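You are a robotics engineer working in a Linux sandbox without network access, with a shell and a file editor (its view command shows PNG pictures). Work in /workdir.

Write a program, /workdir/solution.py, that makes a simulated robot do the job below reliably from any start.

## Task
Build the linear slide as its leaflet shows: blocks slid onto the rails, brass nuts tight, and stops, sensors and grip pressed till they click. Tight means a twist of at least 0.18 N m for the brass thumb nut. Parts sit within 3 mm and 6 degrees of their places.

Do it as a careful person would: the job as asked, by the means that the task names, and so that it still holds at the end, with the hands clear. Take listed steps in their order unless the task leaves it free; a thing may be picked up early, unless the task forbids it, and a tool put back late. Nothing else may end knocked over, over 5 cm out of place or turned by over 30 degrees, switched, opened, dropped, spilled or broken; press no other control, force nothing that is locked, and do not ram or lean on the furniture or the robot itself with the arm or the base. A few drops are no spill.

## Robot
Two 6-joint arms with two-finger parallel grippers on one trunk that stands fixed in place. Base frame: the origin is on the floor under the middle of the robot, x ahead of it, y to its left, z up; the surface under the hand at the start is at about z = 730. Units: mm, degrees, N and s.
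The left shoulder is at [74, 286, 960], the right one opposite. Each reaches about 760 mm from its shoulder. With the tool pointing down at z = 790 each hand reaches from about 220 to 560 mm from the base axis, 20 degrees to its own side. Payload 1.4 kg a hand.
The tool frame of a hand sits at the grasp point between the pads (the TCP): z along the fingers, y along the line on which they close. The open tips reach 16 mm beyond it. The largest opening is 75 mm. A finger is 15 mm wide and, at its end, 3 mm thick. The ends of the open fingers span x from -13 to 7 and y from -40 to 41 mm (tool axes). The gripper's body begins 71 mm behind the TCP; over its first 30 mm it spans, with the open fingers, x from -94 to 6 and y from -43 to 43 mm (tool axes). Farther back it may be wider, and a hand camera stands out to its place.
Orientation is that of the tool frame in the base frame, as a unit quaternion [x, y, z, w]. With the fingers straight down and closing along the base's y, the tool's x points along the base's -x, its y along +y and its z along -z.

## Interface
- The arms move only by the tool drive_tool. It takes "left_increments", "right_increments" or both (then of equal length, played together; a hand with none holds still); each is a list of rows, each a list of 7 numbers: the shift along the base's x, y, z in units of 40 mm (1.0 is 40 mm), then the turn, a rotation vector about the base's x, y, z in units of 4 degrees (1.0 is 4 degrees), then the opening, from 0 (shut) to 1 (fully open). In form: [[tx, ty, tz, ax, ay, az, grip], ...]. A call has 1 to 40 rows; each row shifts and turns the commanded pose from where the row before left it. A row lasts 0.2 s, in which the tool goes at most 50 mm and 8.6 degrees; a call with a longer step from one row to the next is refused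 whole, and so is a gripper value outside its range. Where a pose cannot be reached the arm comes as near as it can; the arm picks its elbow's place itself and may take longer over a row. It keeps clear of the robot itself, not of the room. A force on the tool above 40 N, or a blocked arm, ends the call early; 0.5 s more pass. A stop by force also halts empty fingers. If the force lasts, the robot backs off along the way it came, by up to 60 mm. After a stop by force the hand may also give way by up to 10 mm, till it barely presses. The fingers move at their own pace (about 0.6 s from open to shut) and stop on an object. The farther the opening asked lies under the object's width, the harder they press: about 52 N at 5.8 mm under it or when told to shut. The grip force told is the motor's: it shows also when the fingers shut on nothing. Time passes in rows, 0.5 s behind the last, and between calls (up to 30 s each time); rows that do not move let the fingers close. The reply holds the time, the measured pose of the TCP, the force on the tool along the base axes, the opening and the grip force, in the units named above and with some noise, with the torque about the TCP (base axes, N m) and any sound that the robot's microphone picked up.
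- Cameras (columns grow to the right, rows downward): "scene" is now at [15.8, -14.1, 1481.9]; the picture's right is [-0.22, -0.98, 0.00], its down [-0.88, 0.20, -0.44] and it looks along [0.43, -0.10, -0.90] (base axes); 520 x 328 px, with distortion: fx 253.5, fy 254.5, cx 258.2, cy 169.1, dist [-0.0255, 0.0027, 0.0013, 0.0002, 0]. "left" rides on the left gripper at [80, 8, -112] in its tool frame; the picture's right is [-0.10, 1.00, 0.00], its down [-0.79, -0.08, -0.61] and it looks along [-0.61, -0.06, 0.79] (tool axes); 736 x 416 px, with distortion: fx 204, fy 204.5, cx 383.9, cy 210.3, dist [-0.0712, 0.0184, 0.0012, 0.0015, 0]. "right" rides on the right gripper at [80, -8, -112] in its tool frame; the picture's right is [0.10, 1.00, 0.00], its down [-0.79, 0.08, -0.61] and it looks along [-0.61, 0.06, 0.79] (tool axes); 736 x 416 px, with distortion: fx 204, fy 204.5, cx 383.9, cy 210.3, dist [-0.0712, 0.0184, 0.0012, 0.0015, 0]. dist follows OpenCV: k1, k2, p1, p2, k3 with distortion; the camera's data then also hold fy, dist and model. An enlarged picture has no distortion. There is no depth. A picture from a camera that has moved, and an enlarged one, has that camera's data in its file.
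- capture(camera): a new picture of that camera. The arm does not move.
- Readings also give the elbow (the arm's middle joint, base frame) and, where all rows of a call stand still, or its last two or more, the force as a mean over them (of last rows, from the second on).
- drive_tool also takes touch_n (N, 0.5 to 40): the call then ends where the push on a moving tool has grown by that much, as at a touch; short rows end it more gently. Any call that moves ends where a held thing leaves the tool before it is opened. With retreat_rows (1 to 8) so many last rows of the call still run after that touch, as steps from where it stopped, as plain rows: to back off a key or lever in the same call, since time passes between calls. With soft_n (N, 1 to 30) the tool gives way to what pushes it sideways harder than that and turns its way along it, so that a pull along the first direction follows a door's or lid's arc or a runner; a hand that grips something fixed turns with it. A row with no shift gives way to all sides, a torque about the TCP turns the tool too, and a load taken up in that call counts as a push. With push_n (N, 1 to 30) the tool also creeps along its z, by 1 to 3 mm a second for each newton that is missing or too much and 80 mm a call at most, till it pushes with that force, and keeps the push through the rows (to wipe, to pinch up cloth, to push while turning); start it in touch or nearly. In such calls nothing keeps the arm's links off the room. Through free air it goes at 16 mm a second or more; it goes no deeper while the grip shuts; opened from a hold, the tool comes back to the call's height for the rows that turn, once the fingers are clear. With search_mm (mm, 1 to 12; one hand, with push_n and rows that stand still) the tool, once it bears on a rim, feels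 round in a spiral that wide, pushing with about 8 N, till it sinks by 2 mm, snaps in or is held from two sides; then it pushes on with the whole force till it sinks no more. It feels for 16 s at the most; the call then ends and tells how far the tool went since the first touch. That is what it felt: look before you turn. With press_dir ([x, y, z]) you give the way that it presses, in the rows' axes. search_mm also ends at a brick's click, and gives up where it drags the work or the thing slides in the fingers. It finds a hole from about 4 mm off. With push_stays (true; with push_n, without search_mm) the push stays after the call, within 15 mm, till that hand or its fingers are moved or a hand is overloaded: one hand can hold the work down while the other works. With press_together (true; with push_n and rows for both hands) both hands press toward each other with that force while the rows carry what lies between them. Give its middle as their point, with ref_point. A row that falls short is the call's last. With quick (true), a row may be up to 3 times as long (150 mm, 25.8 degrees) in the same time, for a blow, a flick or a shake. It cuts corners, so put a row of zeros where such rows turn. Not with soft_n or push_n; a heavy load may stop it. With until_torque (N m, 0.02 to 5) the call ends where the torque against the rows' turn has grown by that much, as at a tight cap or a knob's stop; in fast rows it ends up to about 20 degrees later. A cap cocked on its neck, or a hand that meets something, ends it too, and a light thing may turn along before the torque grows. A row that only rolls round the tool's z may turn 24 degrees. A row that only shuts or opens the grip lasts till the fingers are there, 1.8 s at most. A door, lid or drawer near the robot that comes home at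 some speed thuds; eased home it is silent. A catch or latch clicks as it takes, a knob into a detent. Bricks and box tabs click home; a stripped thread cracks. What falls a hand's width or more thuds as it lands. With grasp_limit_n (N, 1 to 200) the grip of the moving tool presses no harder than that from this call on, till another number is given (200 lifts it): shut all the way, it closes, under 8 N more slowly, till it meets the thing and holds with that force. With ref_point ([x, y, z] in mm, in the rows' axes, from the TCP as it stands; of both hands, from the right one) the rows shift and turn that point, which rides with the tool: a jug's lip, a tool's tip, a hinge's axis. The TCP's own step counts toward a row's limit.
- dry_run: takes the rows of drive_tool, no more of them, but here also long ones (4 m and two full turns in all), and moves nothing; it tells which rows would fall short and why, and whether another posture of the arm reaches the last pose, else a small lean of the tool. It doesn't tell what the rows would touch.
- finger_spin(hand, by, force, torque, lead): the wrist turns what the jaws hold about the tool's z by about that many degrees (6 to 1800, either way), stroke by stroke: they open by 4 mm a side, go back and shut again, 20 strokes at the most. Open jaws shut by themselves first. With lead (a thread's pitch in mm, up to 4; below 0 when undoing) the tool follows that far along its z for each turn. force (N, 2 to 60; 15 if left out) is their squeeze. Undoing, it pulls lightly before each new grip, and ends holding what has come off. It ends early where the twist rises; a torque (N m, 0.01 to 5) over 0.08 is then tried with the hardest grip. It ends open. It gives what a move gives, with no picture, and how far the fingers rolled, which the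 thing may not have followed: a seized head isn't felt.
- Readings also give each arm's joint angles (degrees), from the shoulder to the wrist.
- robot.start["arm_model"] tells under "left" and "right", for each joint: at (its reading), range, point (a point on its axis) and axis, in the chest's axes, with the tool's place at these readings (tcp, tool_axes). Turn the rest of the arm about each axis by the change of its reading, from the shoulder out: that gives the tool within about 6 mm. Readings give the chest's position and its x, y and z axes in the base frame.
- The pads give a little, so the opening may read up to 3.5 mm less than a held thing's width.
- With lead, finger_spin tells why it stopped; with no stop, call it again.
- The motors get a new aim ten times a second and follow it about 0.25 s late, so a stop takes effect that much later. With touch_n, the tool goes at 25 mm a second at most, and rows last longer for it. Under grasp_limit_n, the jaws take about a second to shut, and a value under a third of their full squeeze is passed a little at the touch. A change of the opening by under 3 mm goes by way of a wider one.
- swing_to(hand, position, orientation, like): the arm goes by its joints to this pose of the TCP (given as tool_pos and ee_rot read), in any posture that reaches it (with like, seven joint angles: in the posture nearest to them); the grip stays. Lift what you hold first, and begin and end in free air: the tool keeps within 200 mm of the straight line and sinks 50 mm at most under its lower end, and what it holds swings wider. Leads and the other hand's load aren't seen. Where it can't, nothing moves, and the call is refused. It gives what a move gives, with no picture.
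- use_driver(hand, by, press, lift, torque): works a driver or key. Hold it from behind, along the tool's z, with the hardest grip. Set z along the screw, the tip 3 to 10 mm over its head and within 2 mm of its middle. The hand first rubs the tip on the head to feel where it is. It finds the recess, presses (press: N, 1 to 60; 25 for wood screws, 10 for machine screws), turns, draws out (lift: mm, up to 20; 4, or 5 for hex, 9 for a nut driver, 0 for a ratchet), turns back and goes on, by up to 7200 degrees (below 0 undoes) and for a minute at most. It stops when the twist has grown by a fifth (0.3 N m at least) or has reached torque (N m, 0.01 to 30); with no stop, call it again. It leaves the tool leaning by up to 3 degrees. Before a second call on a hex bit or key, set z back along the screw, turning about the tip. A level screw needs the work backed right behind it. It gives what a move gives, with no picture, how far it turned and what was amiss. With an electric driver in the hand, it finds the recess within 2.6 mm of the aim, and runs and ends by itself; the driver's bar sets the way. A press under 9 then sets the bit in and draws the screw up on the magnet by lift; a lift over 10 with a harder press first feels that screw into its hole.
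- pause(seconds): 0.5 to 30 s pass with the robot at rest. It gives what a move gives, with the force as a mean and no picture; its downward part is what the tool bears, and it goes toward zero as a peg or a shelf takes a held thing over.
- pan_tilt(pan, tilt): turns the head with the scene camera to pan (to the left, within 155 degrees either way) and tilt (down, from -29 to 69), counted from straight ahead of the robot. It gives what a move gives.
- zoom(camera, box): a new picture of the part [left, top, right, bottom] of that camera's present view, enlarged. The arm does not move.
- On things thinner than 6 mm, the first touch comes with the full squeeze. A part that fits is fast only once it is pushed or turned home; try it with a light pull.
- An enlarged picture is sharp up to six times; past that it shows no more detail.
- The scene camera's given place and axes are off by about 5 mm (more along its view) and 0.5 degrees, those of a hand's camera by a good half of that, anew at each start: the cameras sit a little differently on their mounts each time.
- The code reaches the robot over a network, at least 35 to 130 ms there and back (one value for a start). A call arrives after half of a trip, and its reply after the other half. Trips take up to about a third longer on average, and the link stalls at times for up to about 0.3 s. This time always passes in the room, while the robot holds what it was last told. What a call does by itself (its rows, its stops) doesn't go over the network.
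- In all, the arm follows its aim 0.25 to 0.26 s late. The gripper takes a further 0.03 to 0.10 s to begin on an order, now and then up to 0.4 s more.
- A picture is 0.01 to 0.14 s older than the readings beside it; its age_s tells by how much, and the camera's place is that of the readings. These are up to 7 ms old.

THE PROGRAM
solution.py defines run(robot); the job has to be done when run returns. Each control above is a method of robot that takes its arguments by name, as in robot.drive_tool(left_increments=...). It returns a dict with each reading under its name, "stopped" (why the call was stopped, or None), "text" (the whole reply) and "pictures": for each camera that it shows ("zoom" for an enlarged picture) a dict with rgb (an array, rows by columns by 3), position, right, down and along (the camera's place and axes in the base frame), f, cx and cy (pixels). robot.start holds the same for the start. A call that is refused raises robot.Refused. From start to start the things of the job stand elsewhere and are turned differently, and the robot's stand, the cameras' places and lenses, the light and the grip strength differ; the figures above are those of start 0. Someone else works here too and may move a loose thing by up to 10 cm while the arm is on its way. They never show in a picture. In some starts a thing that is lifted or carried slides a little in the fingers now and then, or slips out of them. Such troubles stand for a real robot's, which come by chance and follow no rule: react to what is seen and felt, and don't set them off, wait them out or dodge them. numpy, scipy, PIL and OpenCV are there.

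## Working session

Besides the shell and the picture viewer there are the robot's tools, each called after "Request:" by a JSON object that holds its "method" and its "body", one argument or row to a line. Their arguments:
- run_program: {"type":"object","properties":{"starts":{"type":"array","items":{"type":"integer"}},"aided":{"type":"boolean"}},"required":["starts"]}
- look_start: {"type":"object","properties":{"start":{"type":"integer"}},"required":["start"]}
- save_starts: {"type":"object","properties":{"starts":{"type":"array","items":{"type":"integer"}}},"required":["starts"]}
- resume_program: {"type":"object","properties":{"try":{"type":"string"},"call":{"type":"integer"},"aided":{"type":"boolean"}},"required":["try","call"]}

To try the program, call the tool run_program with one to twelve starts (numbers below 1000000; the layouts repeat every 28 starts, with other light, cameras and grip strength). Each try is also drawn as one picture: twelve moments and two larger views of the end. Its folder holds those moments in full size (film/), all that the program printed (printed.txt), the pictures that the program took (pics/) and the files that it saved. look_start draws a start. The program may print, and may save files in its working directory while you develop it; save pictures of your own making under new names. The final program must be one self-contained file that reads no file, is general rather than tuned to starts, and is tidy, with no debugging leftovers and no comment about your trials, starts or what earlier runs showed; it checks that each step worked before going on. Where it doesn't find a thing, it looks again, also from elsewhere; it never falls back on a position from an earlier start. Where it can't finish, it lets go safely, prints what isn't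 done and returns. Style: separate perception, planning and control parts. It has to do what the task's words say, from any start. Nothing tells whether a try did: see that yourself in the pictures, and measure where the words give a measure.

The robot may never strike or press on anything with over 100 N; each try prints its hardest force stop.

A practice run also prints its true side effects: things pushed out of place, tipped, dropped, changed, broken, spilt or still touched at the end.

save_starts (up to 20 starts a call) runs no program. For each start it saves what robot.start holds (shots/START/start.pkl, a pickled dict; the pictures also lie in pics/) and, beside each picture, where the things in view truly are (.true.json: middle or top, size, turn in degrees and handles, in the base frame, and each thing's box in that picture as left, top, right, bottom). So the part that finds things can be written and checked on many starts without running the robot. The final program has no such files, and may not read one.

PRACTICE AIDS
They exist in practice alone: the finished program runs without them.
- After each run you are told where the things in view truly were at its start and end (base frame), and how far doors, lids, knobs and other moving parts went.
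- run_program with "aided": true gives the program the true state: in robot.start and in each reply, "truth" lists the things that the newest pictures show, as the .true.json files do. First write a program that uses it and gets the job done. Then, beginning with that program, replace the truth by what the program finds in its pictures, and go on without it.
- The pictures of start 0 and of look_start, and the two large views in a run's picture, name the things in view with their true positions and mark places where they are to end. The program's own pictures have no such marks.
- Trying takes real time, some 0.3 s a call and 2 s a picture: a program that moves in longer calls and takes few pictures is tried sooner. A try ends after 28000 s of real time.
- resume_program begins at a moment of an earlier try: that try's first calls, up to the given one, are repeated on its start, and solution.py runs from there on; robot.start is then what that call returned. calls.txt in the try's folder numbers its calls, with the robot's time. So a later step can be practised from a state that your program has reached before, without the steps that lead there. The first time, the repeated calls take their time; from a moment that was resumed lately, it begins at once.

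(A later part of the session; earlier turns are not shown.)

```bash
cd /workdir && cat src/p4_find.py
```

```text
# ---------------------------------------------------------------------------------------------------
# Perception: finding things
# ---------------------------------------------------------------------------------------------------

MAT_RGB = np.array([92.0, 108.0, 95.0])
ROBOT = Kind("robot", 1, None, 1, Shape().bulk(rectangle(320, 890, 790), rectangle(320, 890, 845)),
             [box(300, 876, 795, 840)] + [drum(49, 840, 1000, 60, a * 300) for a in SIGNS])


class Thing(Body):
    """A thing in the room. A part is fitted once it sits in its place in the slide."""

    def __init__(self, kind, at, score=1.0):
        super().__init__(kind.shape, at)
        self.kind, self.score, self.fitted = kind, score, False

    @property
    def middle(self):
        return apply(self.pose, self.kind.middle)

    @property
    def top(self):
        return apply(self.pose, self.shape.corners)[:, 2].max()

    def gaps(self, tools, balls):
        """For each pose of a tool the least distance of its balls from the thing."""
        return (self.distance(apply_all(tools, balls[:, :3])) - balls[:, 3]).min(1)

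    def distance(self, points):
        """Signed distance of points from the thing."""
        local = apply(inv(self.pose), points)
        nearest = np.inf
        for volume in self.kind.volumes:
            beyond = np.abs(local - volume[:3]) - volume[3:6]
            x, y, z = beyond[..., 0], beyond[..., 1], beyond[..., 2]
            flat = np.hypot(np.maximum(x, 0), np.maximum(y, 0)) + np.minimum(np.maximum(x, y), 0) - volume[6]
            nearest = np.minimum(nearest, np.hypot(np.maximum(flat, 0), np.maximum(z, 0))
                                 + np.minimum(np.maximum(flat, z), 0))
        return nearest


class World:
    """What is known of the room."""

    def __init__(self):
        self.robot = Thing(ROBOT, np.eye(4))
        self.bed = self.holder = self.leaflet = self.outline = None
        self.parts = []

    def things(self, without=None):
        return [t for t in (self.bed, self.holder, self.leaflet, *self.parts) if t is not None and t is not without]

    def loose(self, kind=None):
        return [part for part in self.parts if not part.fitted and kind in (None, part.kind)]

    def fitted(self, kind=None):
        return [part for part in self.parts if part.fitted and kind in (None, part.kind)]

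    def carriage(self):
        return [part for part in self.fitted() if part.kind in (BLOCK, TABLE, NUT, GRIP)]

    def along(self, part):
        """A part's place along the bed."""
        return apply(inv(self.bed.pose), part.middle)[0]

    def with_rider(self, part):
        """A block with its nut, or the table with its grip."""
        riders = self.fitted(NUT if part.kind is BLOCK else GRIP)
        return [part] + [rider for rider in riders if norm((rider.middle - part.middle)[:2]) < 10]

    def run_along(self, block, x, y=None):
        """Notes where on its rail a block stands."""
        y = apply(inv(self.bed.pose), block.middle)[1] if y is None else y
        spot = apply(self.bed.pose, (x, math.copysign(np.clip(abs(y), RAIL_Y - 0.6, RAIL_Y + 0.6), y), 0))
        for part in self.with_rider(block):
            part.pose = shifted(part.pose, (spot - part.middle) * (1, 1, 0))

    def missing(self, kind):
        return kind.count - sum(thing.kind is kind for thing in self.things())

    def on_mat(self, point):
        """How far a point lies within the mat's outline."""
        return cv2.pointPolygonTest(self.outline, (float(point[0]), float(point[1])), True)

    def ground(self, point):
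        """The height of the firm, flat surface at a place."""
        level = MAT_Z
        for thing in (self.bed, self.holder, *self.fitted(TABLE)):
            if thing is not None and thing.distance(np.r_[point[:2], thing.middle[2]]) < 0:
                level = max(level, thing.middle[2] + thing.kind.volumes[0][5])
        return level


def settled(part, world):
    """The resting pose into which a part that was let go will have tipped."""
    up, rests = part.pose[2, :3], []
    for rest in part.kind.rests:
        spins = [math.atan2(up[1], up[0]) - math.atan2(rest[2, 1], rest[2, 0])] if not part.kind.folds else (0, math.pi)
        rests += [rot_z(spin) @ rest[2, :3] for spin in spins]
    below = part.pose[:3, :3] @ max(rests, key=lambda rest: rest @ up)
    at = turned(part.pose, unit(np.cross(below, UP)) * math.acos(min(below[2], 1)), part.middle)
    return raised(at, world.ground(part.middle) - apply(at, part.shape.corners)[:, 2].min())


def stitch(wide, tiles, box_, zoom):
    """One large view of a box of a wide view, from enlarged tiles of it."""
    size = (int((box_[2] - box_[0]) * zoom), int((box_[3] - box_[1]) * zoom))
    focal, centre = wide.focal[0] * zoom, (wide.centre - box_[:2]) * zoom
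    grid = np.stack(np.meshgrid(np.arange(size[0]), np.arange(size[1])), -1).astype(np.float32)
    rays = np.dstack([(grid - centre) / focal, np.ones(size[::-1])]) * 1000
    coarse = cv2.remap(wide.rgb, wide.pixels(rays).astype(np.float32), None, cv2.INTER_LINEAR).astype(np.float32)
    total, weight = coarse * 1e-3, np.full(size[::-1], 1e-3, np.float32)
    to_rays = np.linalg.inv([[focal, 0, centre[0]], [0, focal, centre[1]], [0, 0, 1]])
    for tile in tiles:
        lens = np.array([[tile.focal[0], 0, tile.centre[0]], [0, tile.focal[1], tile.centre[1]], [0, 0, 1]])
        warp = lens @ tile.told[:3, :3].T @ wide.told[:3, :3] @ to_rays
        ramps = [np.minimum(np.arange(n), np.arange(n)[::-1]).clip(1, 20) - 1.0 for n in (tile.height, tile.width)]
        image, share = (cv2.warpPerspective(a.astype(np.float32), warp, size, flags=mode | cv2.WARP_INVERSE_MAP)
                        for a, mode in ((tile.rgb, cv2.INTER_CUBIC), (np.outer(*ramps), cv2.INTER_LINEAR)))
        if np.any(share > 0):
            total += image * share[..., None] * np.median(coarse[share > 0] / (image[share > 0] + 0.5))
            weight += share
    right, down, along, position = wide.told[:3].T
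    return View({"rgb": np.clip(total / weight[..., None], 0, 255), "f": focal, "cx": centre[0], "cy": centre[1],
                 "right": right, "down": down, "along": along, "position": position})


def colour_masks(view):
    """Classes of colour, judged against the green mat so that light and colour cast do not matter."""
    image = cv2.GaussianBlur(view.rgb.astype(np.float32), (0, 0), 0.8) + 2
    r, g, b = np.moveaxis(image, 2, 0)
    greenish = (g > 1.08 * r) & (g > 1.04 * b) & (g < 1.4 * r) & (g > 55)
    if greenish.mean() > 0.02:
        r, g, b = np.moveaxis(image * (MAT_RGB / np.median(image[greenish], 0)).astype(np.float32), 2, 0)
    level = (r + g + b) / MAT_RGB.sum()
    return {"red": (r > 1.55 * g) & (r > 1.55 * b) & (g < 1.45 * b),
            "yellow": (g > 1.45 * b) & (r > 0.95 * g) & (r < 1.55 * g) & (g - b > 1.2 * (r - g)),
            "wood": (r > 1.17 * g) & (r < 1.6 * g) & (g > 1.2 * b) & (g - b < 1.6 * (r - g)),
            "blue": (b > 1.6 * r) & (b > 1.3 * g),
            "green": (g > 1.45 * r) & (g > 1.35 * b),
            "light": (r > 1.25 * MAT_RGB[0]) & (g < 1.11 * r) & (r < 1.12 * b),
            "white": r > 1.75 * MAT_RGB[0],
            "dark": (level < 0.72) & (g < 1.06 * b) & (b < 1.45 * r) & (r < 1.3 * g) | (level < 0.4),
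            "mat": (g > 1.08 * r) & (g > 1.06 * b) & (g < 1.45 * r) & (level > 0.5)}


def blobs(mask, least):
    """The pixels of each patch of a mask with at least so many of them, the largest first."""
    _, labels, stats, _ = cv2.connectedComponentsWithStats(mask.astype(np.uint8), connectivity=4)
    for i in np.argsort(-stats[1:, 4]) + 1:
        x, y, w, h, area = stats[i]
        if area >= least:
            yield np.argwhere(labels[y:y + h, x:x + w] == i)[:, ::-1] + (x, y)


def fill(image, pixels, value):
    hull = cv2.convexHull(np.round(np.clip(pixels, -3000, 5000) * 16).astype(np.int32))
    cv2.fillConvexPoly(image, hull, value, shift=4)


def silhouette(view, body):
    image = np.zeros((view.height, view.width), np.uint8)
    for corners, _ in body.shape.patches:
        fill(image, view.project(apply(body.pose, corners)), 1)
    return cv2.dilate(image, np.ones((5, 5))) > 0


def coarse_spots(view):
    """The points of the mat's plane, or points far off, at every sixth pixel."""
    grid = np.stack(np.meshgrid(np.arange(0, view.width, 6), np.arange(0, view.height, 6)), -1) + 2.5
    rays, eye = unit(view.rays(grid)), view.pose[:3, 3]
    return (eye + rays * (MAT_Z - eye[2]) / np.minimum(rays[:, 2:], -0.03)).reshape(*grid.shape[:2], 3)


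def hidden_by(view, bodies):
    """Where bodies, which may reach behind the camera, hide the mat."""
    spots = coarse_spots(view)
    hidden = np.zeros(spots.shape[:2], np.uint8)
    for body in bodies:
        back = inv(body.pose)
        hidden |= body.shape.hides(apply(back, view.pose[:3, 3]), apply(back, spots.reshape(-1, 3)),
                                   body.blur).reshape(hidden.shape)
    return cv2.resize(hidden * 255, None, fx=6, fy=6)[:view.height, :view.width] > 0


def mat_outline(view):
    """The mat's outline on the floor plan, from the large green patches of a view."""
    mask = cv2.morphologyEx(colour_masks(view)["mat"].astype(np.uint8), cv2.MORPH_OPEN, np.ones((5, 5)))
    found = list(blobs(mask, 0.08 * max(mask.sum(), 2000)))
    if not found:
        return None
    spots = view.on_level(np.vstack(found)[::7], MAT_Z)[:, :2]
    under_robot = spots[spots[:, 0] < 215] - (70, 0)
    return cv2.convexHull(np.vstack([spots, under_robot]).astype(np.float32))


def over_mat(view, world, margin):
    """Where a view looks at the mat, at least a margin inside of its outline."""
    spots = coarse_spots(view)
    inside = np.array([[world.on_mat(spot) for spot in row] for row in spots], np.float32)
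    return cv2.resize(inside, None, fx=6, fy=6)[:view.height, :view.width] > margin


def find_leaflet(view, world):
    """The leaflet's board, by the line on which the largest white patch over the mat stands."""
    over, masks = over_mat(view, world, 5), colour_masks(view)
    pale = (view.rgb[..., 2] > 1.3 * np.median(view.rgb[masks["mat"]][:, 2])) & ~masks["mat"]
    for pixels in blobs(pale & over, 0.04 * over.sum()):
        spots = view.on_level(pixels[::3], MAT_Z)[:, :2]
        spots = spots[np.argsort(spots[:, 0])]
        foot = spots[np.unique(np.round(spots[:, 1] / 4), return_index=True)[1]]
        lines = [(a, unit(b - a)) for a, b in zip(foot, foot[25:])]
        near = [np.abs((foot - a) @ (d[1], -d[0])) < 3 for a, d in lines]
        if near and max(n.sum() for n in near) > 45:
            foot = foot[max(near, key=np.sum)]
            along, width = foot[0] - foot[-1], norm(foot[0] - foot[-1]) + 12
            shape = Shape().bulk(rectangle(width, 10, 0, y=2), rectangle(width, 10, 290, y=95))
            kind = Kind("leaflet", 1, None, 1, shape, [box(width, 200, 0, 90, y=100), box(width, 180, 90, 290, y=110)])
            return Thing(kind, flat_pose(*(foot[0] + foot[-1]) / 2, MAT_Z, math.atan2(along[1], along[0])))
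    return None


class Finder:
    """Explains the coloured patches of a view by things that rest on the mat or on the bed."""

    def __init__(self, view, world, known, screens=()):
        self.view, self.world, self.masks = view, world, colour_masks(view)
        self.masks["light"] &= self.masks["white"] | over_mat(view, world, 0)
        self.others = [body for body in (world.robot, world.leaflet, *screens) if body is not None]
        self.unknown = hidden_by(view, self.others)
        for mask in self.masks.values():
            mask &= ~self.unknown
        for thing in known:
            if thing is not world.leaflet and thing.in_view(view):
                self._account_for(thing)

    def _account_for(self, thing):
        covered = silhouette(self.view, thing)
        for colour in (thing.kind.colour, "light", "dark")[:1 if thing.kind is BED else 3]:
            self.masks[colour] &= ~covered
        if thing.kind.size < 100:
            self.unknown |= covered
        self.others.append(thing)

    def find(self, wanted):
        """The best things of each kind, up to the numbers wanted."""
        found = []
        for colour in dict.fromkeys(kind.colour for kind, count in wanted.items() if count > 0):
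            kinds = [kind for kind in wanted if kind.colour == colour]
            for pixels in itertools.islice(blobs(self.masks[colour], 20), 25):
                for _ in range(4):
                    pixels = pixels[self.masks[colour][pixels[:, 1], pixels[:, 0]]]
                    thing = self._explain(pixels, kinds) if len(pixels) >= 20 else None
                    if thing is None:
                        break
                    found.append(thing)
                    self._account_for(thing)
        found.sort(key=lambda thing: -thing.score)
        return [thing for kind, count in wanted.items() for thing in [t for t in found if t.kind is kind][:count]]

    def _explain(self, pixels, kinds):
        view = self.view
        pixel = pixels[np.argmin(np.sum((pixels - pixels.mean(0)) ** 2, 1))]
        spot = view.on_level([pixel], MAT_Z + 20)[0]
        if self.world.on_mat(spot) < -45:
            return None
        area = len(pixels) / view.scale_at(spot) ** 2
        things = []
        for kind in kinds:
            if not 1.2 * kind.size < area < 3 * kind.size ** 2:
                continue
            for rest in kind.rests:
                guesses = []
                for yaw in self._yaws(kind, rest, pixels):
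                    at = self._placed(kind, rest, yaw, pixel)
                    score, _, shift = self._match(kind, at, 0.55)
                    guesses.append((score, self._placed(kind, rest, yaw, pixel + shift)))
                guesses.sort(key=lambda guess: -guess[0])
                things += [Thing(kind, at, score) for score, at in guesses[:2] if score > 0.3]
        floor = max([thing.score for thing in things], default=0) - 0.25
        things = [self._refined(thing) for thing in things if thing.score > floor]
        best = max(things, key=lambda thing: thing.score, default=None)
        return best if best is not None and best.score > 0.66 and self.world.on_mat(best.middle) > -30 else None

    def _yaws(self, kind, rest, pixels):
        upright = abs(rest[2, 2]) > 0.99
        if upright and kind.folds == 0:
            return [0.0]
        period = 360 // kind.folds if upright else 360
        if kind.size < 100:
            return np.arange(0, period, 20) * DEG
        spots = self.view.on_level(cv2.convexHull(pixels.astype(np.int32)), MAT_Z + 12)[:, :2]
        return (cv2.minAreaRect(spots.astype(np.float32))[2] + np.arange(0, period, 90)) * DEG

    def _placed(self, kind, rest, yaw, pixel):
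        """The resting pose whose middle shows at a pixel."""
        height, level = apply(rest, kind.middle)[2], MAT_Z
        if kind.size < 180:
            for rise in (47.0, BED_TOP):
                spot = self.view.on_level([pixel], MAT_Z + rise + height)[0]
                if abs(self.world.ground(spot) - MAT_Z - rise) < 6:
                    level = self.world.ground(spot)
                    break
        if kind is STOP and rest[2, 2] > 0.9 and self.world.holder is not None:
            hanging = MAT_Z + HOLDER_TOP - PIN_LENGTH
            if self.world.holder.distance(self.view.on_level([pixel], hanging + height)[0] - 15 * UP) < 11:
                level = hanging
        spot = self.view.on_level([pixel], level + height)[0]
        return flat_pose(spot[0], spot[1], level, yaw) @ rest

    def _match(self, kind, at, reach):
        """Agreement of a kind's colour pattern with the view, its share in sight, and its best shift in pixels."""
        view, middle = self.view, apply(at, kind.middle)
        size = kind.size * view.scale_at(middle)
        shrink = min(1.5, (50 if kind.size < 100 else 130) / size)
        half, pad = int(0.75 * size * shrink) + 5, int(reach * size * shrink)
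        centre, to_camera = view.project(middle), inv(view.pose) @ at
        patches = [(apply(to_camera, corners), tint) for corners, tint in kind.shape.patches]
        paint = np.zeros((2 * half + 1,) * 2, np.uint8)
        for local, tint in sorted(patches, key=lambda patch: (patch[1] != 0, -norm(patch[0].mean(0)))):
            fill(paint, (view.pixels(local) - centre) * shrink + half, tint + 2)
        sure = cv2.erode((paint == 3).astype(np.float32), np.ones((3, 3)))
        ring = cv2.dilate((paint > 0).astype(np.float32), np.ones((7, 7))) * (paint == 0)
        other = cv2.erode((paint == 1).astype(np.float32), np.ones((2, 2)))
        pattern = (sure / (sure.sum() + 1) - 0.6 * ring / (ring.sum() + 1) - 0.4 * other / (other.sum() + 25))
        window = np.array([[shrink, 0, half + pad - centre[0] * shrink], [0, shrink, half + pad - centre[1] * shrink]])
        x, y = np.clip(centre - (half + pad) / shrink - 2, 0, (view.width - 2, view.height - 2)).astype(int)
        crop = np.s_[y:y + int(2 * (half + pad) / shrink) + 6, x:x + int(2 * (half + pad) / shrink) + 6]
        window[:, 2] += (x * shrink, y * shrink)
        signs = np.where(self.masks[kind.colour][crop], 1, self.unknown[crop] - 1.0).astype(np.float32)
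        signs = cv2.warpAffine(signs, window, (2 * (half + pad) + 1,) * 2)
        _, score, _, (x, y) = cv2.minMaxLoc(cv2.matchTemplate(signs, pattern, cv2.TM_CCORR))
        known = signs[y:y + len(paint), x:x + len(paint)] != 0
        weight = max(np.abs(pattern)[known].sum(), 0.6 * np.abs(pattern).sum())
        return score / weight, sure[known].sum() / (sure.sum() + 1), np.array([x - pad, y - pad]) / shrink

    def _refined(self, guess):
        kind, upright = guess.kind, tilt_of(guess.pose) < 0.1
        cov = slack((1.5 + kind.size / 60,) * 2 + (0,), (0, 0, 9 if kind.size < 100 else 2))
        fit = locate(self.view, [guess], self.others, guess.middle, cov)
        at = fit.motion @ guess.pose
        agreement, share, _ = self._match(kind, at, 0)
        doubt = 0 if upright else {STOP: 0.0, GRIP: 0.2}.get(kind, 0.06)
        return Thing(kind, at, (agreement + fit.support) / 2 - doubt - max(0.65 - share, 0))


def bar_reads_forward(view, at):
    """Above 0 if the scale bar's figures, its darkest marks, lie on the side of its -y."""
    across = np.arange(-5.5, 5.6, 0.5)
    grid = np.stack(np.meshgrid(np.arange(-52, 52, 0.5), across, [14.0]), -1)[:, :, 0]
    face = cv2.remap(view.rgb, view.project(apply(at, grid)).astype(np.float32), None, cv2.INTER_LINEAR).mean(2)
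    darkness = np.percentile(face, 90, axis=1) - np.percentile(face, 15, axis=1)
    return -float(darkness @ np.sign(across) / (darkness.sum() + 1e-6))


def read_layout(view, world):
    """Finds the bed, the leaflet and the holder, and corrects the view's pose so that the bed lies flat."""
    world.leaflet = find_leaflet(view, world)
    beds = Finder(view, world, world.things()).find({BED: 1})
    if not beds:
        return False
    ways = [Thing(BED, beds[0].pose @ pose(R=rot_z(yaw))) for yaw in (0, math.pi)]
    fits = [locate(view, [bed], [], bed.middle, slack((4, 3, 7), (0.5, 0.5, 1))) for bed in ways]
    bed, fit = max(zip(ways, fits), key=lambda pair: pair[1].support)
    seen = fit.motion @ bed.pose
    world.bed = Thing(BED, flat_pose(seen[0, 3], seen[1, 3], MAT_Z, yaw_of(seen)))
    view.pose = world.bed.pose @ inv(seen) @ view.pose
    world.leaflet = find_leaflet(view, world)
    world.holder = next(iter(Finder(view, world, world.things()).find({HOLDER: 1})), None)
    return True
```

```bash
cd /workdir && cat src/p5_arm.py
```

```text
# ---------------------------------------------------------------------------------------------------
# Control: one soft arm
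# ---------------------------------------------------------------------------------------------------

class Trouble(Exception):
    """A step did not go as planned."""


class Stopped(Trouble):
    """The robot has ended a move by itself."""


class Lost(Trouble):
    """A part is not where it should be."""

    def __init__(self, part, how):
        super().__init__(f"the {part.kind.name} {how}")
        self.part = part


def required(result, task):
    if not result:
        raise Trouble(f"could not {task}")
    return result


class Calibration:
    """A Kalman filter that learns from pictures where the tool truly is for given joint readings."""

    OFFSET, BACKLASH, SAG, TOOL, BASE = np.s_[0:6], np.s_[6:12], np.s_[12:15], np.s_[15:21], np.s_[21:27]
    PLAY, DRIFT, PASSING = np.s_[27:33], np.s_[33:36], np.s_[27:36]
    SPREAD = np.r_[np.r_[1.2, 1.6, 2, 3, 2.5, 3, [0.07] * 6, 0.6, 0.6, 0.8] * DEG, [0.8] * 3, [0.4 * DEG] * 3,
                   6, 6, 1.5, np.r_[0.15, 0.15, 0.6, 0.12, 0.05, 0.05, 0.15, 0.15, 0.15] * DEG, [0.6] * 3]

    def __init__(self, kinematics):
        self.kinematics = kinematics
        self.state, self.cov = np.zeros(36), np.diag(self.SPREAD ** 2)
        self.state[self.BACKLASH] = -np.array([0.18, 0.06, 0.02, 0.08, 0.05, 0.06]) * DEG
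        self.side = np.zeros(6)

    def _loads(self, q):
        T, points, axes = self.kinematics.chain(q)
        return np.cross(axes[1:4], apply(T, (-44, 0, -100)) - points[1:4])[:, 2] / (-450, -280, -140)

    def _bent(self, q):
        x = self.state
        bent = q + x[self.OFFSET] + x[self.BACKLASH] * self.side + x[self.PLAY]
        bent[1:4] += x[self.SAG] * self._loads(q)
        return bent

    def pose(self, q):
        x = self.state
        T = self.kinematics.forward(self._bent(q)) @ nudged(np.eye(4), x[self.TOOL])
        return shifted(nudged(np.eye(4), x[self.BASE]) @ T, x[self.DRIFT])

    def jacobian(self, q, at=(0, 0, 0)):
        return self.kinematics.jacobian(self._bent(q), at)

    def unplaced(self, T):
        """Poses as the bare kinematics have them, without the errors at their two ends."""
        x = self.state
        return inv(nudged(np.eye(4), x[self.BASE])) @ shifted(T, -x[self.DRIFT]) @ inv(nudged(np.eye(4), x[self.TOOL]))

    def rough_joints(self, T):
        q = self.kinematics.inverse(self.unplaced(T))[0] - self.state[self.OFFSET]
        q[..., 1:4] -= self.state[self.SAG] * self._loads(q.reshape(-1, 6).mean(0))
        return q

    def joints(self, T):
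        """The readings at which the tool truly has a pose."""
        q = self.rough_joints(T)
        return q + self.kinematics.inverse(self.unplaced(T))[0] - self._bent(q)

    def moved(self, by):
        self.side = np.clip(self.side + by / (0.2 * DEG), -1, 1)
        kept = np.ones(36)
        kept[self.PASSING] = 0.98 * math.exp(-norm(by) / (20 * DEG))
        self.state = self.state * kept
        self.cov = self.cov * np.outer(kept, kept) + np.diag((1 - kept ** 2) * self.SPREAD ** 2)

    def rates(self, q, point):
        """The twist about a point that each state gives to the tool."""
        T = self.pose(q)
        J = self.jacobian(q, apply(inv(T), point))

        def lever(origin):
            return np.block([[np.eye(3), np.cross(np.eye(3), point - origin).T], [np.zeros((3, 3)), np.eye(3)]])

        return np.hstack([J, J * self.side, J[:, 1:4] * self._loads(q), lever(T[:3, 3]) @ np.kron(np.eye(2), T[:3, :3]),
                          lever(np.zeros(3)), J, np.eye(6)[:, :3]])

    def learn(self, rates, expected, twist, left):
        """Takes in a measured twist whose covariance has shrunk from expected to left."""
        gain = self.cov @ rates.T @ np.linalg.inv(expected)
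        self.state = self.state + gain @ twist
        self.cov = self.cov - gain @ (expected - left) @ gain.T
        self.cov = (self.cov + self.cov.T) / 2


class Arm:
    """Moves an arm joint by joint. A joint stays put until its aim leads it by enough to overcome its friction."""

    STIFFNESS = np.array([80, 80, 80, 10, 10, 10]) * 1000.0
    LEAST_STEP = np.array([0.1, 0.12, 0.15, 0.03, 0.04, 0.1]) * DEG
    LEADS = np.array([[-0.45, -1.9, -1.05, -0.95, -0.75, -0.85], [0.45, 1.35, 1.05, 0.95, 0.75, 0.85]]) * DEG

    def __init__(self, robot, hand):
        self.robot, self.hand, self.side = robot, hand, 1 if hand == "left" else -1
        self.kinematics = Kinematics(hand)
        self.calibration = Calibration(self.kinematics)
        self.leads = self.LEADS.copy()
        self.opening = self.width = robot.start[hand + "_gripper_width"]
        self.q = self._joints_in(robot.start)
        self.command = self.kinematics.forward(self.q)
        self.lens = View(robot.start["pictures"][hand])
        self.told_mount = inv(self.command) @ self.lens.told
        self.mount = self.told_mount.copy()
        self.held = self.in_hand = None
        self.aim, self.clicked = self.q, False

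    @property
    def pose(self):
        return self.calibration.pose(self.q)

    def _joints_in(self, reply):
        """The joint readings, made finer by the reading of the tool's pose."""
        q = self.kinematics.from_readings(reply[self.hand + "_joint angles"])
        read = pose(reply[self.hand + "_tool_pos"], quat_matrix(reply[self.hand + "_ee_rot"]))
        weights = 1 / np.r_[[0.1] * 3, [0.05 * DEG] * 3, [0.03 * DEG] * 6]
        rates = np.vstack([self.kinematics.jacobian(q), np.eye(6)]) * weights[:, None]
        misses = np.r_[twist_between(self.kinematics.forward(q), read), np.zeros(6)] * weights
        return q + np.linalg.lstsq(rates, misses, rcond=None)[0]

    def arrive(self, q):
        self.calibration.moved(q - self.q)
        self.q = q
        self.carry_along()

    def carry_along(self):
        if self.held is not None:
            self.held.pose = self.pose @ self.in_hand

    def bracing(self, q, force=(0, 0, 0)):
        """How far the aims must lead for the pinch to give a force and to bear its load."""
        torques = self.kinematics.jacobian(q, PINCH)[:3].T @ force
        if self.held is not None:
            middle = apply(self.in_hand, self.held.kind.middle)
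            torques = torques + self.kinematics.jacobian(q, middle)[2] * self.held.kind.weight
        return torques / self.STIFFNESS

    def lead(self, ways):
        """The lead for joints that go up (1), go down (-1) or rest (0)."""
        return self.leads.mean(0) + np.asarray(ways) * (self.leads[1] - self.leads[0]) / 2

    def resting_aim(self):
        return self.q + self.lead(0) + self.bracing(self.q)

    def play(self, aims, openings=None, **options):
        """Sends joint aims, one to a row, as rows of tool increments."""
        rows = []
        for aim, self.opening in zip(aims, np.broadcast_to(self.opening if openings is None else openings, len(aims))):
            goal = self.kinematics.forward(aim)
            step = twist_between(self.command, goal)
            count = math.ceil(max(norm(step[:3]) / 49, norm(step[3:]) / (8.5 * DEG), 1))
            row = np.r_[step[:3] / 40 / count, step[3:] / (4 * DEG) / count, min(self.opening / FULL_OPENING, 1)]
            rows += [row.tolist()] * count
            self.aim, self.command = aim, goal
        for first in range(0, len(rows), 40):
            reply = self.robot.drive_tool(**{self.hand + "_increments": rows[first:first + 40]}, **options)
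            self.arrive(self._joints_in(reply))
            self.width = reply[self.hand + "_gripper_width"]
            sounds = reply["text"].partition("heard:")[2].partition("\n")[0]
            self.clicked = (self.clicked or "snap" in sounds or "click" in sounds) and "pop" not in sounds
            sounds and note("HEARD", sounds)  # dev
            if reply["stopped"] or "is now the measured" in reply["text"]:
                self.aim, self.command = self.q, self.kinematics.forward(self.q)
            if self.held is not None and (self.width < 1.5 or "left the tool" in (reply["stopped"] or "")):
                part, self.held = self.held, None
                raise Lost(part, "slipped out of the fingers")
            if reply["stopped"]:
                raise Stopped(reply["stopped"])

    def timed(self, path, pace):
        """Points of a joint path, at most pace mm apart and closer near its ends."""
        poses = [self.kinematics.forward(q) for q in path]
        steps = np.array([twist_between(a, b) for a, b in zip(poses, poses[1:])])
        lengths = np.maximum(np.linalg.norm(steps[:, :3], axis=1) / pace,
                             np.linalg.norm(steps[:, 3:], axis=1) / (min(pace / 2, 8) * DEG))
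        marks = np.r_[0, np.cumsum(lengths + 1e-9)]
        shares = [0.6, 0.2] if marks[-1] < 0.8 else [0.45] + [1.0] * math.ceil(marks[-1] - 1.2) + [0.55, 0.2]
        at = np.cumsum(shares) / sum(shares) * marks[-1]
        return np.column_stack([np.interp(at, marks, column) for column in np.transpose(path)])

    def follow(self, path, pace=12.0, opening=None, free=True, force=(0, 0, 0), tries=3):
        """Goes along a joint path, and in free air learns from where it ends how much lead each joint needs."""
        start = self.q
        path = np.vstack([start, path])
        idle = np.abs(path - start).max(0) < self.LEAST_STEP
        path[:, idle] = start[idle]
        ways, run, aims, last = np.zeros(6), np.zeros(6), [], start
        for q in self.timed(path, pace):
            step, last = q - last, q
            ways = np.where(np.abs(step) > np.where(ways == 0, 0, 0.03 * DEG), np.sign(step), ways)
            run = np.where(run * ways < 0, 0, run) + step
            aims.append(q + self.lead(ways) + self.bracing(q, force))
        self.arrive(last - run)
        try:
            self.play(aims + aims[-1:], opening)
        except Stopped as stop:
            # At full stretch the lead alone can be taken for a blocked arm.
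            note("STOPPED", stop, (last - self.q) / DEG)  # dev
            if "blocked" not in str(stop) or tries == 1:
                raise
            rest = path[np.linalg.norm(path[:-1] - self.q, axis=1).argmin() + 1:]
            if apart(self.kinematics.forward(last), self.kinematics.forward(self.q)) > 6:
                self.follow(rest, pace, opening, False, force, tries - 1)
            return
        note("follow", self.hand[0], "run", run / DEG, "miss", (last - self.q) / DEG, "lead", self.lead(ways) / DEG, "q", self.q / DEG, pace, free, self.held and self.held.kind.name, level=1)  # dev
        if free:
            miss = np.clip(last - self.q, -0.8 * DEG, 0.8 * DEG)
            for row, way in enumerate(SIGNS):
                self.leads[row] += np.where(ways == way, 0.25, 0.08 * np.abs(ways)) * miss * (1 if pace < 20 else 0.5)
            self.leads = np.clip(self.leads, self.LEADS - 0.6 * DEG, self.LEADS + 0.6 * DEG)

    def trim(self, step, loaded=False):
        """A small step of some joints. One that has stuck gets more lead; if loaded, the others keep up their push."""
        rest = self.aim if loaded else self.resting_aim()
        fresh = self.q + self.lead(np.sign(step)) + self.bracing(self.q)
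        kept = np.where(step > 0, np.maximum(fresh, self.aim), np.minimum(fresh, self.aim))
        aim, goal = np.where(np.abs(step) < self.LEAST_STEP, rest, kept + step), self.q + step
        with contextlib.suppress(Stopped):
            self.play([aim - step / 4, aim, aim])
        note("trim", self.hand[0], step / DEG, (goal - self.q) / DEG, (kept - fresh) / DEG, level=1)  # dev

    def line(self, goal, start=None):
        """The joint path along a straight line."""
        start = self.pose if start is None else start
        count = int(max(apart(start, goal) / 8, norm(twist_between(start, goal)[3:]) / (5 * DEG))) + 1
        return [self.calibration.joints(between(start, goal, (i + 1) / count)) for i in range(count)]

    def glide(self, goal, **manner):
        self.follow(self.line(goal), **manner)

    def wrist_step(self, miss, at, along, yaw_matters):
        """The wrist's turn that removes a miss of a tool point, as far as it lies across a direction."""
        across = np.eye(3) - np.outer(along, along)
        weights = np.zeros((6, 6))
        weights[:3, :3] = across / 0.15
        weights[3:, 3:] = np.diag([1 / 1.5, 1 / 1.5, 1 / (0.15 if yaw_matters else 1.0)]) / DEG
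        J = self.calibration.jacobian(self.q, at)
        return np.r_[0, 0, 0, np.linalg.lstsq(weights @ J[:, 3:], weights @ miss, rcond=None)[0]]

    def sinking_way(self, at):
        """The direction in which a tool point sinks when only the shoulder turns."""
        return unit(self.calibration.jacobian(self.q, at)[:3, 1])

    def shoulder_step(self, depth):
        """The turn of the shoulder alone that lowers the pinch by a depth."""
        return np.eye(6)[1] * -depth / self.calibration.jacobian(self.q, PINCH)[2, 1]

    def dip(self, depth):
        """Lowers the tool along the sinking way, on which no other joint can jerk it aside."""
        self.follow([self.q + self.shoulder_step(depth)], pace=4.0, free=False)

    def press(self, force, wiggle=0.0):
        """Builds up a downward force, holds it while the wrist may wiggle, and takes it off again."""
        rest = self.resting_aim()
        full = self.q + self.lead((0, 1, 0, 0, 0, 0)) + self.bracing(self.q, -UP * force)
        ramp = [rest + share * (full - rest) for share in np.linspace(0, 1, int(force / 5) + 3)[1:]]
        swirl = [full + np.r_[0, 0, 0, math.cos(a), math.sin(a), 0] * wiggle for a in np.arange(0, 12.6, 1.05) if wiggle]
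        with contextlib.suppress(Stopped):
            self.play(ramp + swirl + [full] * 2)
        note("  force", force, self.robot.last[self.hand + "_contact_force"], (full - self.q) / DEG, apply(self.pose, PINCH))  # dev
        self.play([(full + self.resting_aim()) / 2, self.resting_aim()])

    def twist(self):
        """The clockwise twist in N m that the hand gives about the upright, from the lag of its roll less friction."""
        lag = self.q[5] + self.LEADS[0, 5] - self.aim[5]
        return lag * self.STIFFNESS[5] / 1000 * -self.pose[2, 2]

    def set_fingers(self, opening, **options):
        self.play([self.resting_aim()] * 3, [self.opening, opening, opening], **options)

    def settle(self, goal, across, height, free=True):
        """Brings the pinch to a goal, first with the whole arm and then with the wrist, which moves more finely."""
        for _ in range(5):
            miss = twist_between(self.pose @ pose(PINCH), goal @ pose(PINCH))
            if abs(miss[2]) > height or norm(miss[:2]) > 6 or norm(miss[3:]) > 4 * DEG:
                self.glide(goal, free=free)
            elif norm(miss[:2]) > across or abs(miss[5]) > 1.5 * DEG:
                self.trim(self.wrist_step(miss, PINCH, UP, True), loaded=not free)
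            else:
                break
        note(" settle", twist_between(self.pose @ pose(PINCH), goal @ pose(PINCH))[:3], _)  # dev
```

```bash
cd /workdir && cat src/p6_eyes.py
```

```text
# ---------------------------------------------------------------------------------------------------
# Perception: taking pictures and keeping the world up to date
# ---------------------------------------------------------------------------------------------------

def zoom_box(lens, centre, zoom):
    half = np.array([lens.width, lens.height]) / zoom / 2
    centre = np.clip(centre, half, (lens.width, lens.height) - half)
    return [int(v) for v in (*(centre - half), *(centre + half))]


class Eyes:
    def __init__(self, robot, world):
        self.robot, self.world = robot, world

    def _picture(self, camera, box_=None):
        if box_ is None:
            return View(self.robot.capture(camera=camera)["pictures"][camera])
        return View(self.robot.zoom(camera=camera, box=box_)["pictures"]["zoom"])

    def overview(self, pan=0.0, tilt=58.0, zoom=3.8):
        """A sharp view of the whole mat from the head, or None if there is no mat in sight."""
        world = self.world
        self.robot.pan_tilt(pan=pan, tilt=tilt)
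        wide = self._picture("scene")
        if world.bed is None:
            world.outline = mat_outline(wide)
        if world.outline is None:
            return None
        pixels = wide.project(np.c_[world.outline[:, 0], np.full(len(world.outline), MAT_Z)])
        size = np.array([wide.width, wide.height])
        low, high = np.maximum(pixels.min(0) - (14, 0), 0), np.minimum(pixels.max(0) + (14, 4), size)
        half = size / zoom / 2
        centres = [np.linspace(a + h, b - h, max(math.ceil((b - a - 5) / (2 * h - 5)), 1))
                   for a, b, h in zip(low, high, half)]
        tiles = [self._picture("scene", zoom_box(wide, centre, zoom)) for centre in itertools.product(*centres)]
        return stitch(wide, tiles, np.r_[low, high], zoom)

    def survey(self, pan=0.0, tilt=58.0):
        """Finds the loose parts anew from the head. Those that the robot hides are taken to be where they were."""
        world, view = self.world, self.overview(pan, tilt)
        if view is None or (world.bed is None and not read_layout(view, world)):
            return
        fixed = [world.bed, *world.fitted()]
        fit = locate(view, fixed[:1], fixed[1:], world.bed.middle, slack(6, (0.4, 0.4, 1)))
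        if fit.good():
            view.pose = inv(fit.motion) @ view.pose
        hidden = [part for part in world.loose() if part.middle[0] < 235]
        world.parts = world.fitted()
        world.parts += Finder(view, world, world.things()).find({kind: world.missing(kind) for kind in PART_KINDS})
        for part in hidden:
            if world.missing(part.kind) and all(norm(p.middle - part.middle) > 20 for p in world.loose(part.kind)):
                world.parts.append(part)
        self._read_bar(view)
        dump("survey", view, world)  # dev

    def _read_bar(self, view):
        for bar in self.world.loose(BAR):
            if view.inside(view.project(bar.middle)) and bar_reads_forward(view, bar.pose) < 0:
                bar.pose = bar.pose @ pose(R=rot_z(math.pi))

    def look(self, arm, at=None, span=None):
        """A view from a hand: the whole picture, or one that is span mm high at a point."""
        box_ = None
        if at is not None:
            lens = arm.lens
            lens.pose = arm.pose @ arm.mount
            box_ = zoom_box(lens, lens.project(at), np.clip(lens.height / (span * lens.scale_at(at)), 1.3, 5))
        view = self._picture(arm.hand, box_)
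        arm.arrive(arm.q + np.linalg.solve(arm.kinematics.jacobian(arm.q), twist_between(
            arm.kinematics.forward(arm.q), view.told @ inv(arm.told_mount))))
        view.pose = arm.pose @ arm.mount
        return view

    def _around(self, arm, things):
        others = [thing for thing in self.world.things() if thing not in things]
        return [Body(gripper_shape(round(arm.width)), arm.pose, 1.5), self.world.robot, *others]

    def find_fingers(self, arm):
        """Learns where the camera sits on the hand from how it sees the open fingers."""
        view = self.look(arm, apply(arm.pose, (0, 0, 0)), 75)
        fingers = Body(gripper_shape(round(arm.width, 1)), arm.pose)
        fit = locate(view, [fingers], [], arm.pose[:3, 3], slack((1.5, 1.5, 3.5), 0.2, view.pose))
        note("fingers", arm.hand, fit.support, fit.count, arm.pose[:3, :3].T @ fit.twist[:3])  # dev
        if fit.good(0.5):
            arm.mount = inv(arm.pose) @ inv(fit.motion) @ view.pose
        return fit.good(0.7)

    def observe(self, arm, view, things, own=FIXED, doubt=FIXED, least=0.6):
        """Fits things to a hand's view. The misfit is shared out between the arm, their own slack and a doubt."""
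        about = np.mean([thing.middle for thing in things], 0)
        rates = arm.calibration.rates(arm.q, about)
        depth = np.r_[about - view.pose[:3, 3], 0, 0, 0] * 0.15 / max(thing.kind.size for thing in things)
        expected = rates @ arm.calibration.cov @ rates.T + own + doubt + np.outer(depth, depth)
        fit = locate(view, things, self._around(arm, things), about, expected)
        note("  see", things[0].kind.name, len(things), "%.2f %d" % (fit.support, fit.count), fit.twist[:3], fit.twist[3:] / DEG, "chi %.0f" % (fit.twist @ np.linalg.solve(expected, fit.twist)))  # dev
        dump("see", view, [Thing(t.kind, fit.motion @ t.pose) for t in things], self._around(arm, things)[1:], arm.pose, arm.width)  # dev
        if not fit.good(least) or fit.twist @ np.linalg.solve(expected, fit.twist) > 80:
            return False
        arm.calibration.learn(rates, expected, -fit.twist, fit.cov)
        arm.carry_along()
        view.pose = arm.pose @ arm.mount
        if own is not FIXED:
            twist = own @ np.linalg.solve(expected, fit.twist)
            for thing in things:
                thing.pose = motion_about(about, twist) @ thing.pose
        return True

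    def spot(self, arm, part):
        """Takes a close look at a loose part; False if it is not where it was thought to be."""
        view = self.look(arm, part.middle, 70 + part.kind.size / 2)
        upright = abs(part.pose[2, 2]) > 0.99
        turn = (0.1, 0.1, 4 * bool(part.kind.folds)) if upright else (3, 3, 8)
        return self.observe(arm, view, [part], slack((3, 3, 0.15 if upright else 1), turn), least=0.66)

    def see_slide(self, arm, view):
        """Takes bearings from the bed and what is fixed on it, and then sees where the carriage stands."""
        world = self.world
        carriage = world.carriage()
        fixed = [world.bed] + [part for part in world.fitted() if part not in carriage]
        seen = self.observe(arm, view, fixed, doubt=slack(0.1, 0.03), least=0.55)
        for table in world.fitted(TABLE):
            play = slack((3, 0.3, 0.02), (0.01, 0.01, 1), world.bed.pose)
            seen |= self.observe(arm, view, world.with_rider(table), play, least=0.55)
            for block in world.fitted(BLOCK):
                stud = np.sign(apply(inv(table.pose), block.middle)) * (BLOCK_X, RAIL_Y, 0)
                world.run_along(block, apply(inv(world.bed.pose) @ table.pose, stud)[0])
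        return seen

    def see_runners(self, arm, view):
        """As see_slide, and also sees where each block stands whose stud is bare."""
        world, seen = self.world, self.see_slide(arm, view)
        bed, play = world.bed.pose, 0.8 if world.fitted(TABLE) else 3
        for block in world.fitted(BLOCK):
            bare = seen and len(world.with_rider(block)) == 1
            at = self.measure(arm, view, block, slack((play, 0.3, 0.05), 0.1, bed)) if bare else None
            if at is not None:
                world.run_along(block, *apply(inv(bed), at[:3, 3])[:2])
        return seen

    def height_of(self, arm, part):
        """How far a part stands above the place on the slide where it should be."""
        for span in (90 + part.kind.size * 0.6, 260):
            view = self.look(arm, part.middle, span)
            self.see_slide(arm, view)
            play = 1.5 if part.kind in (TABLE, GRIP) else 0.4
            seen = self.measure(arm, view, part, slack((play, play, 2), (1, 1, play * bool(part.kind.folds))))
            if seen is not None:
                note(" seated", part.kind.name, twist_between(part.pose, seen)[:3] @ rot_z(heading_of(arm.pose)), tilt_of(seen) / DEG)  # dev
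                part.pose = shifted(part.pose, twist_between(part.pose, seen)[:3] * (play > 1, play > 1, 0))
                return seen[2, 3] - part.pose[2, 3]
        raise Lost(part, "is not in its place")

    def turn_left(self, arm, nut):
        """How far a nut has still to be turned, from the gap under it."""
        view = self.look(arm, nut.middle, 110)
        self.see_slide(arm, view)
        seen = self.measure(arm, view, nut, slack((0.7, 0.4, 1.5), (0.3, 0.3, 0), self.world.bed.pose))
        if seen is None:
            raise Lost(nut, "is not on its stud")
        nut.pose = pose(seen[:3, 3], nut.pose[:3, :3])
        note(" gap %.2f" % (nut.pose[2, 3] - self.world.ground(nut.middle)))  # dev
        return (nut.pose[2, 3] - self.world.ground(nut.middle)) / PITCH * 2 * math.pi

    def see_holder(self, arm, view):
        return self.observe(arm, view, [self.world.holder], slack((3, 3, 0.15), (0.1, 0.1, 1)))

    def measure(self, arm, view, part, cov):
        """The pose of a part in a view whose own pose is known, or None."""
        fit = locate(view, [part], self._around(arm, [part]), part.middle, cov)
        note("  measure", part.kind.name, "%.2f %d" % (fit.support, fit.count), fit.twist[:3], fit.twist[3:] / DEG)  # dev
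        dump("measure", view, [Thing(part.kind, fit.motion @ part.pose)], self._around(arm, [part])[1:], arm.pose, arm.width)  # dev
        return fit.motion @ part.pose if fit.good(0.6, 15) else None

    def orient(self, arm):
        """The first look from a hand, whose pose may be some degrees off."""
        view, world = self.look(arm), self.world
        things = world.things(world.leaflet)
        about = world.bed.middle
        rates = arm.calibration.rates(arm.q, about)
        expected = rates @ arm.calibration.cov @ rates.T
        fits = []
        for roll in (0, -3, 3, -6, 6):
            first = motion_about(view.pose[:3, 3], np.r_[0, 0, 0, view.pose[:3, 2] * roll * DEG])
            fit = locate(view, [thing.moved(first) for thing in things], self._around(arm, things), about, expected)
            fits.append((fit.support, twist_between(pose(about), fit.motion @ first @ pose(about))))
            if fit.support > 0.75:
                break
        support, twist = max(fits, key=lambda pair: pair[0])
        note("orient", arm.hand, [round(f[0], 2) for f in fits], twist[:3], twist[3:] / DEG)  # dev
        if support < 0.5:
            return False
        arm.calibration.learn(rates, expected, -twist, expected * 0.03)
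        view.pose = arm.pose @ arm.mount
        return self.observe(arm, view, things, doubt=slack(2, 0.3), least=0.5)

    def see_held(self, arm, view, loose=1.0):
        """Measures how the held part sits in the fingers."""
        part = arm.held
        about = apply(arm.pose, PINCH)
        cov = slack(np.array([1.5, 0.5, 1.5]) * loose, np.array([0.7, 3, 1.0]) * loose, arm.pose)
        spin = np.r_[0, 0, 0, part.pose[:3, 2]]
        if part.kind.folds == 0:
            cov = cov - 0.99 * np.outer(cov @ spin, cov @ spin) / (spin @ cov @ spin)
        elif part.kind is TABLE or arm.width < 8:
            cov = cov + np.outer(spin, spin) * (3 * DEG) ** 2
        fit = locate(view, [part], self._around(arm, [part]), about, cov)
        note("  held", part.kind.name, "%.2f %d" % (fit.support, fit.count), fit.twist[:3] @ arm.pose[:3, :3], fit.twist[3:] @ arm.pose[:3, :3] / DEG)  # dev
        dump("held", view, [Thing(part.kind, fit.motion @ part.pose)], self._around(arm, [part])[1:], arm.pose, arm.width)  # dev
        if fit.good(0.62, 15):
            part.pose = fit.motion @ part.pose
            arm.in_hand = inv(arm.pose) @ part.pose
            return True
        return loose < 3 and self.see_held(arm, view, 3.5)

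    def search(self, arm, view):
        """Looks in a hand's view for parts that are missing."""
        world = self.world
        finder = Finder(view, world, world.things(), self._around(arm, [])[:1])
        found = finder.find({kind: world.missing(kind) for kind in PART_KINDS})
        world.parts += found
        if any(part.kind is BAR for part in found):
            self._read_bar(view)
        note("search", arm.hand, [brief(t) for t in found])  # dev
        return found
```

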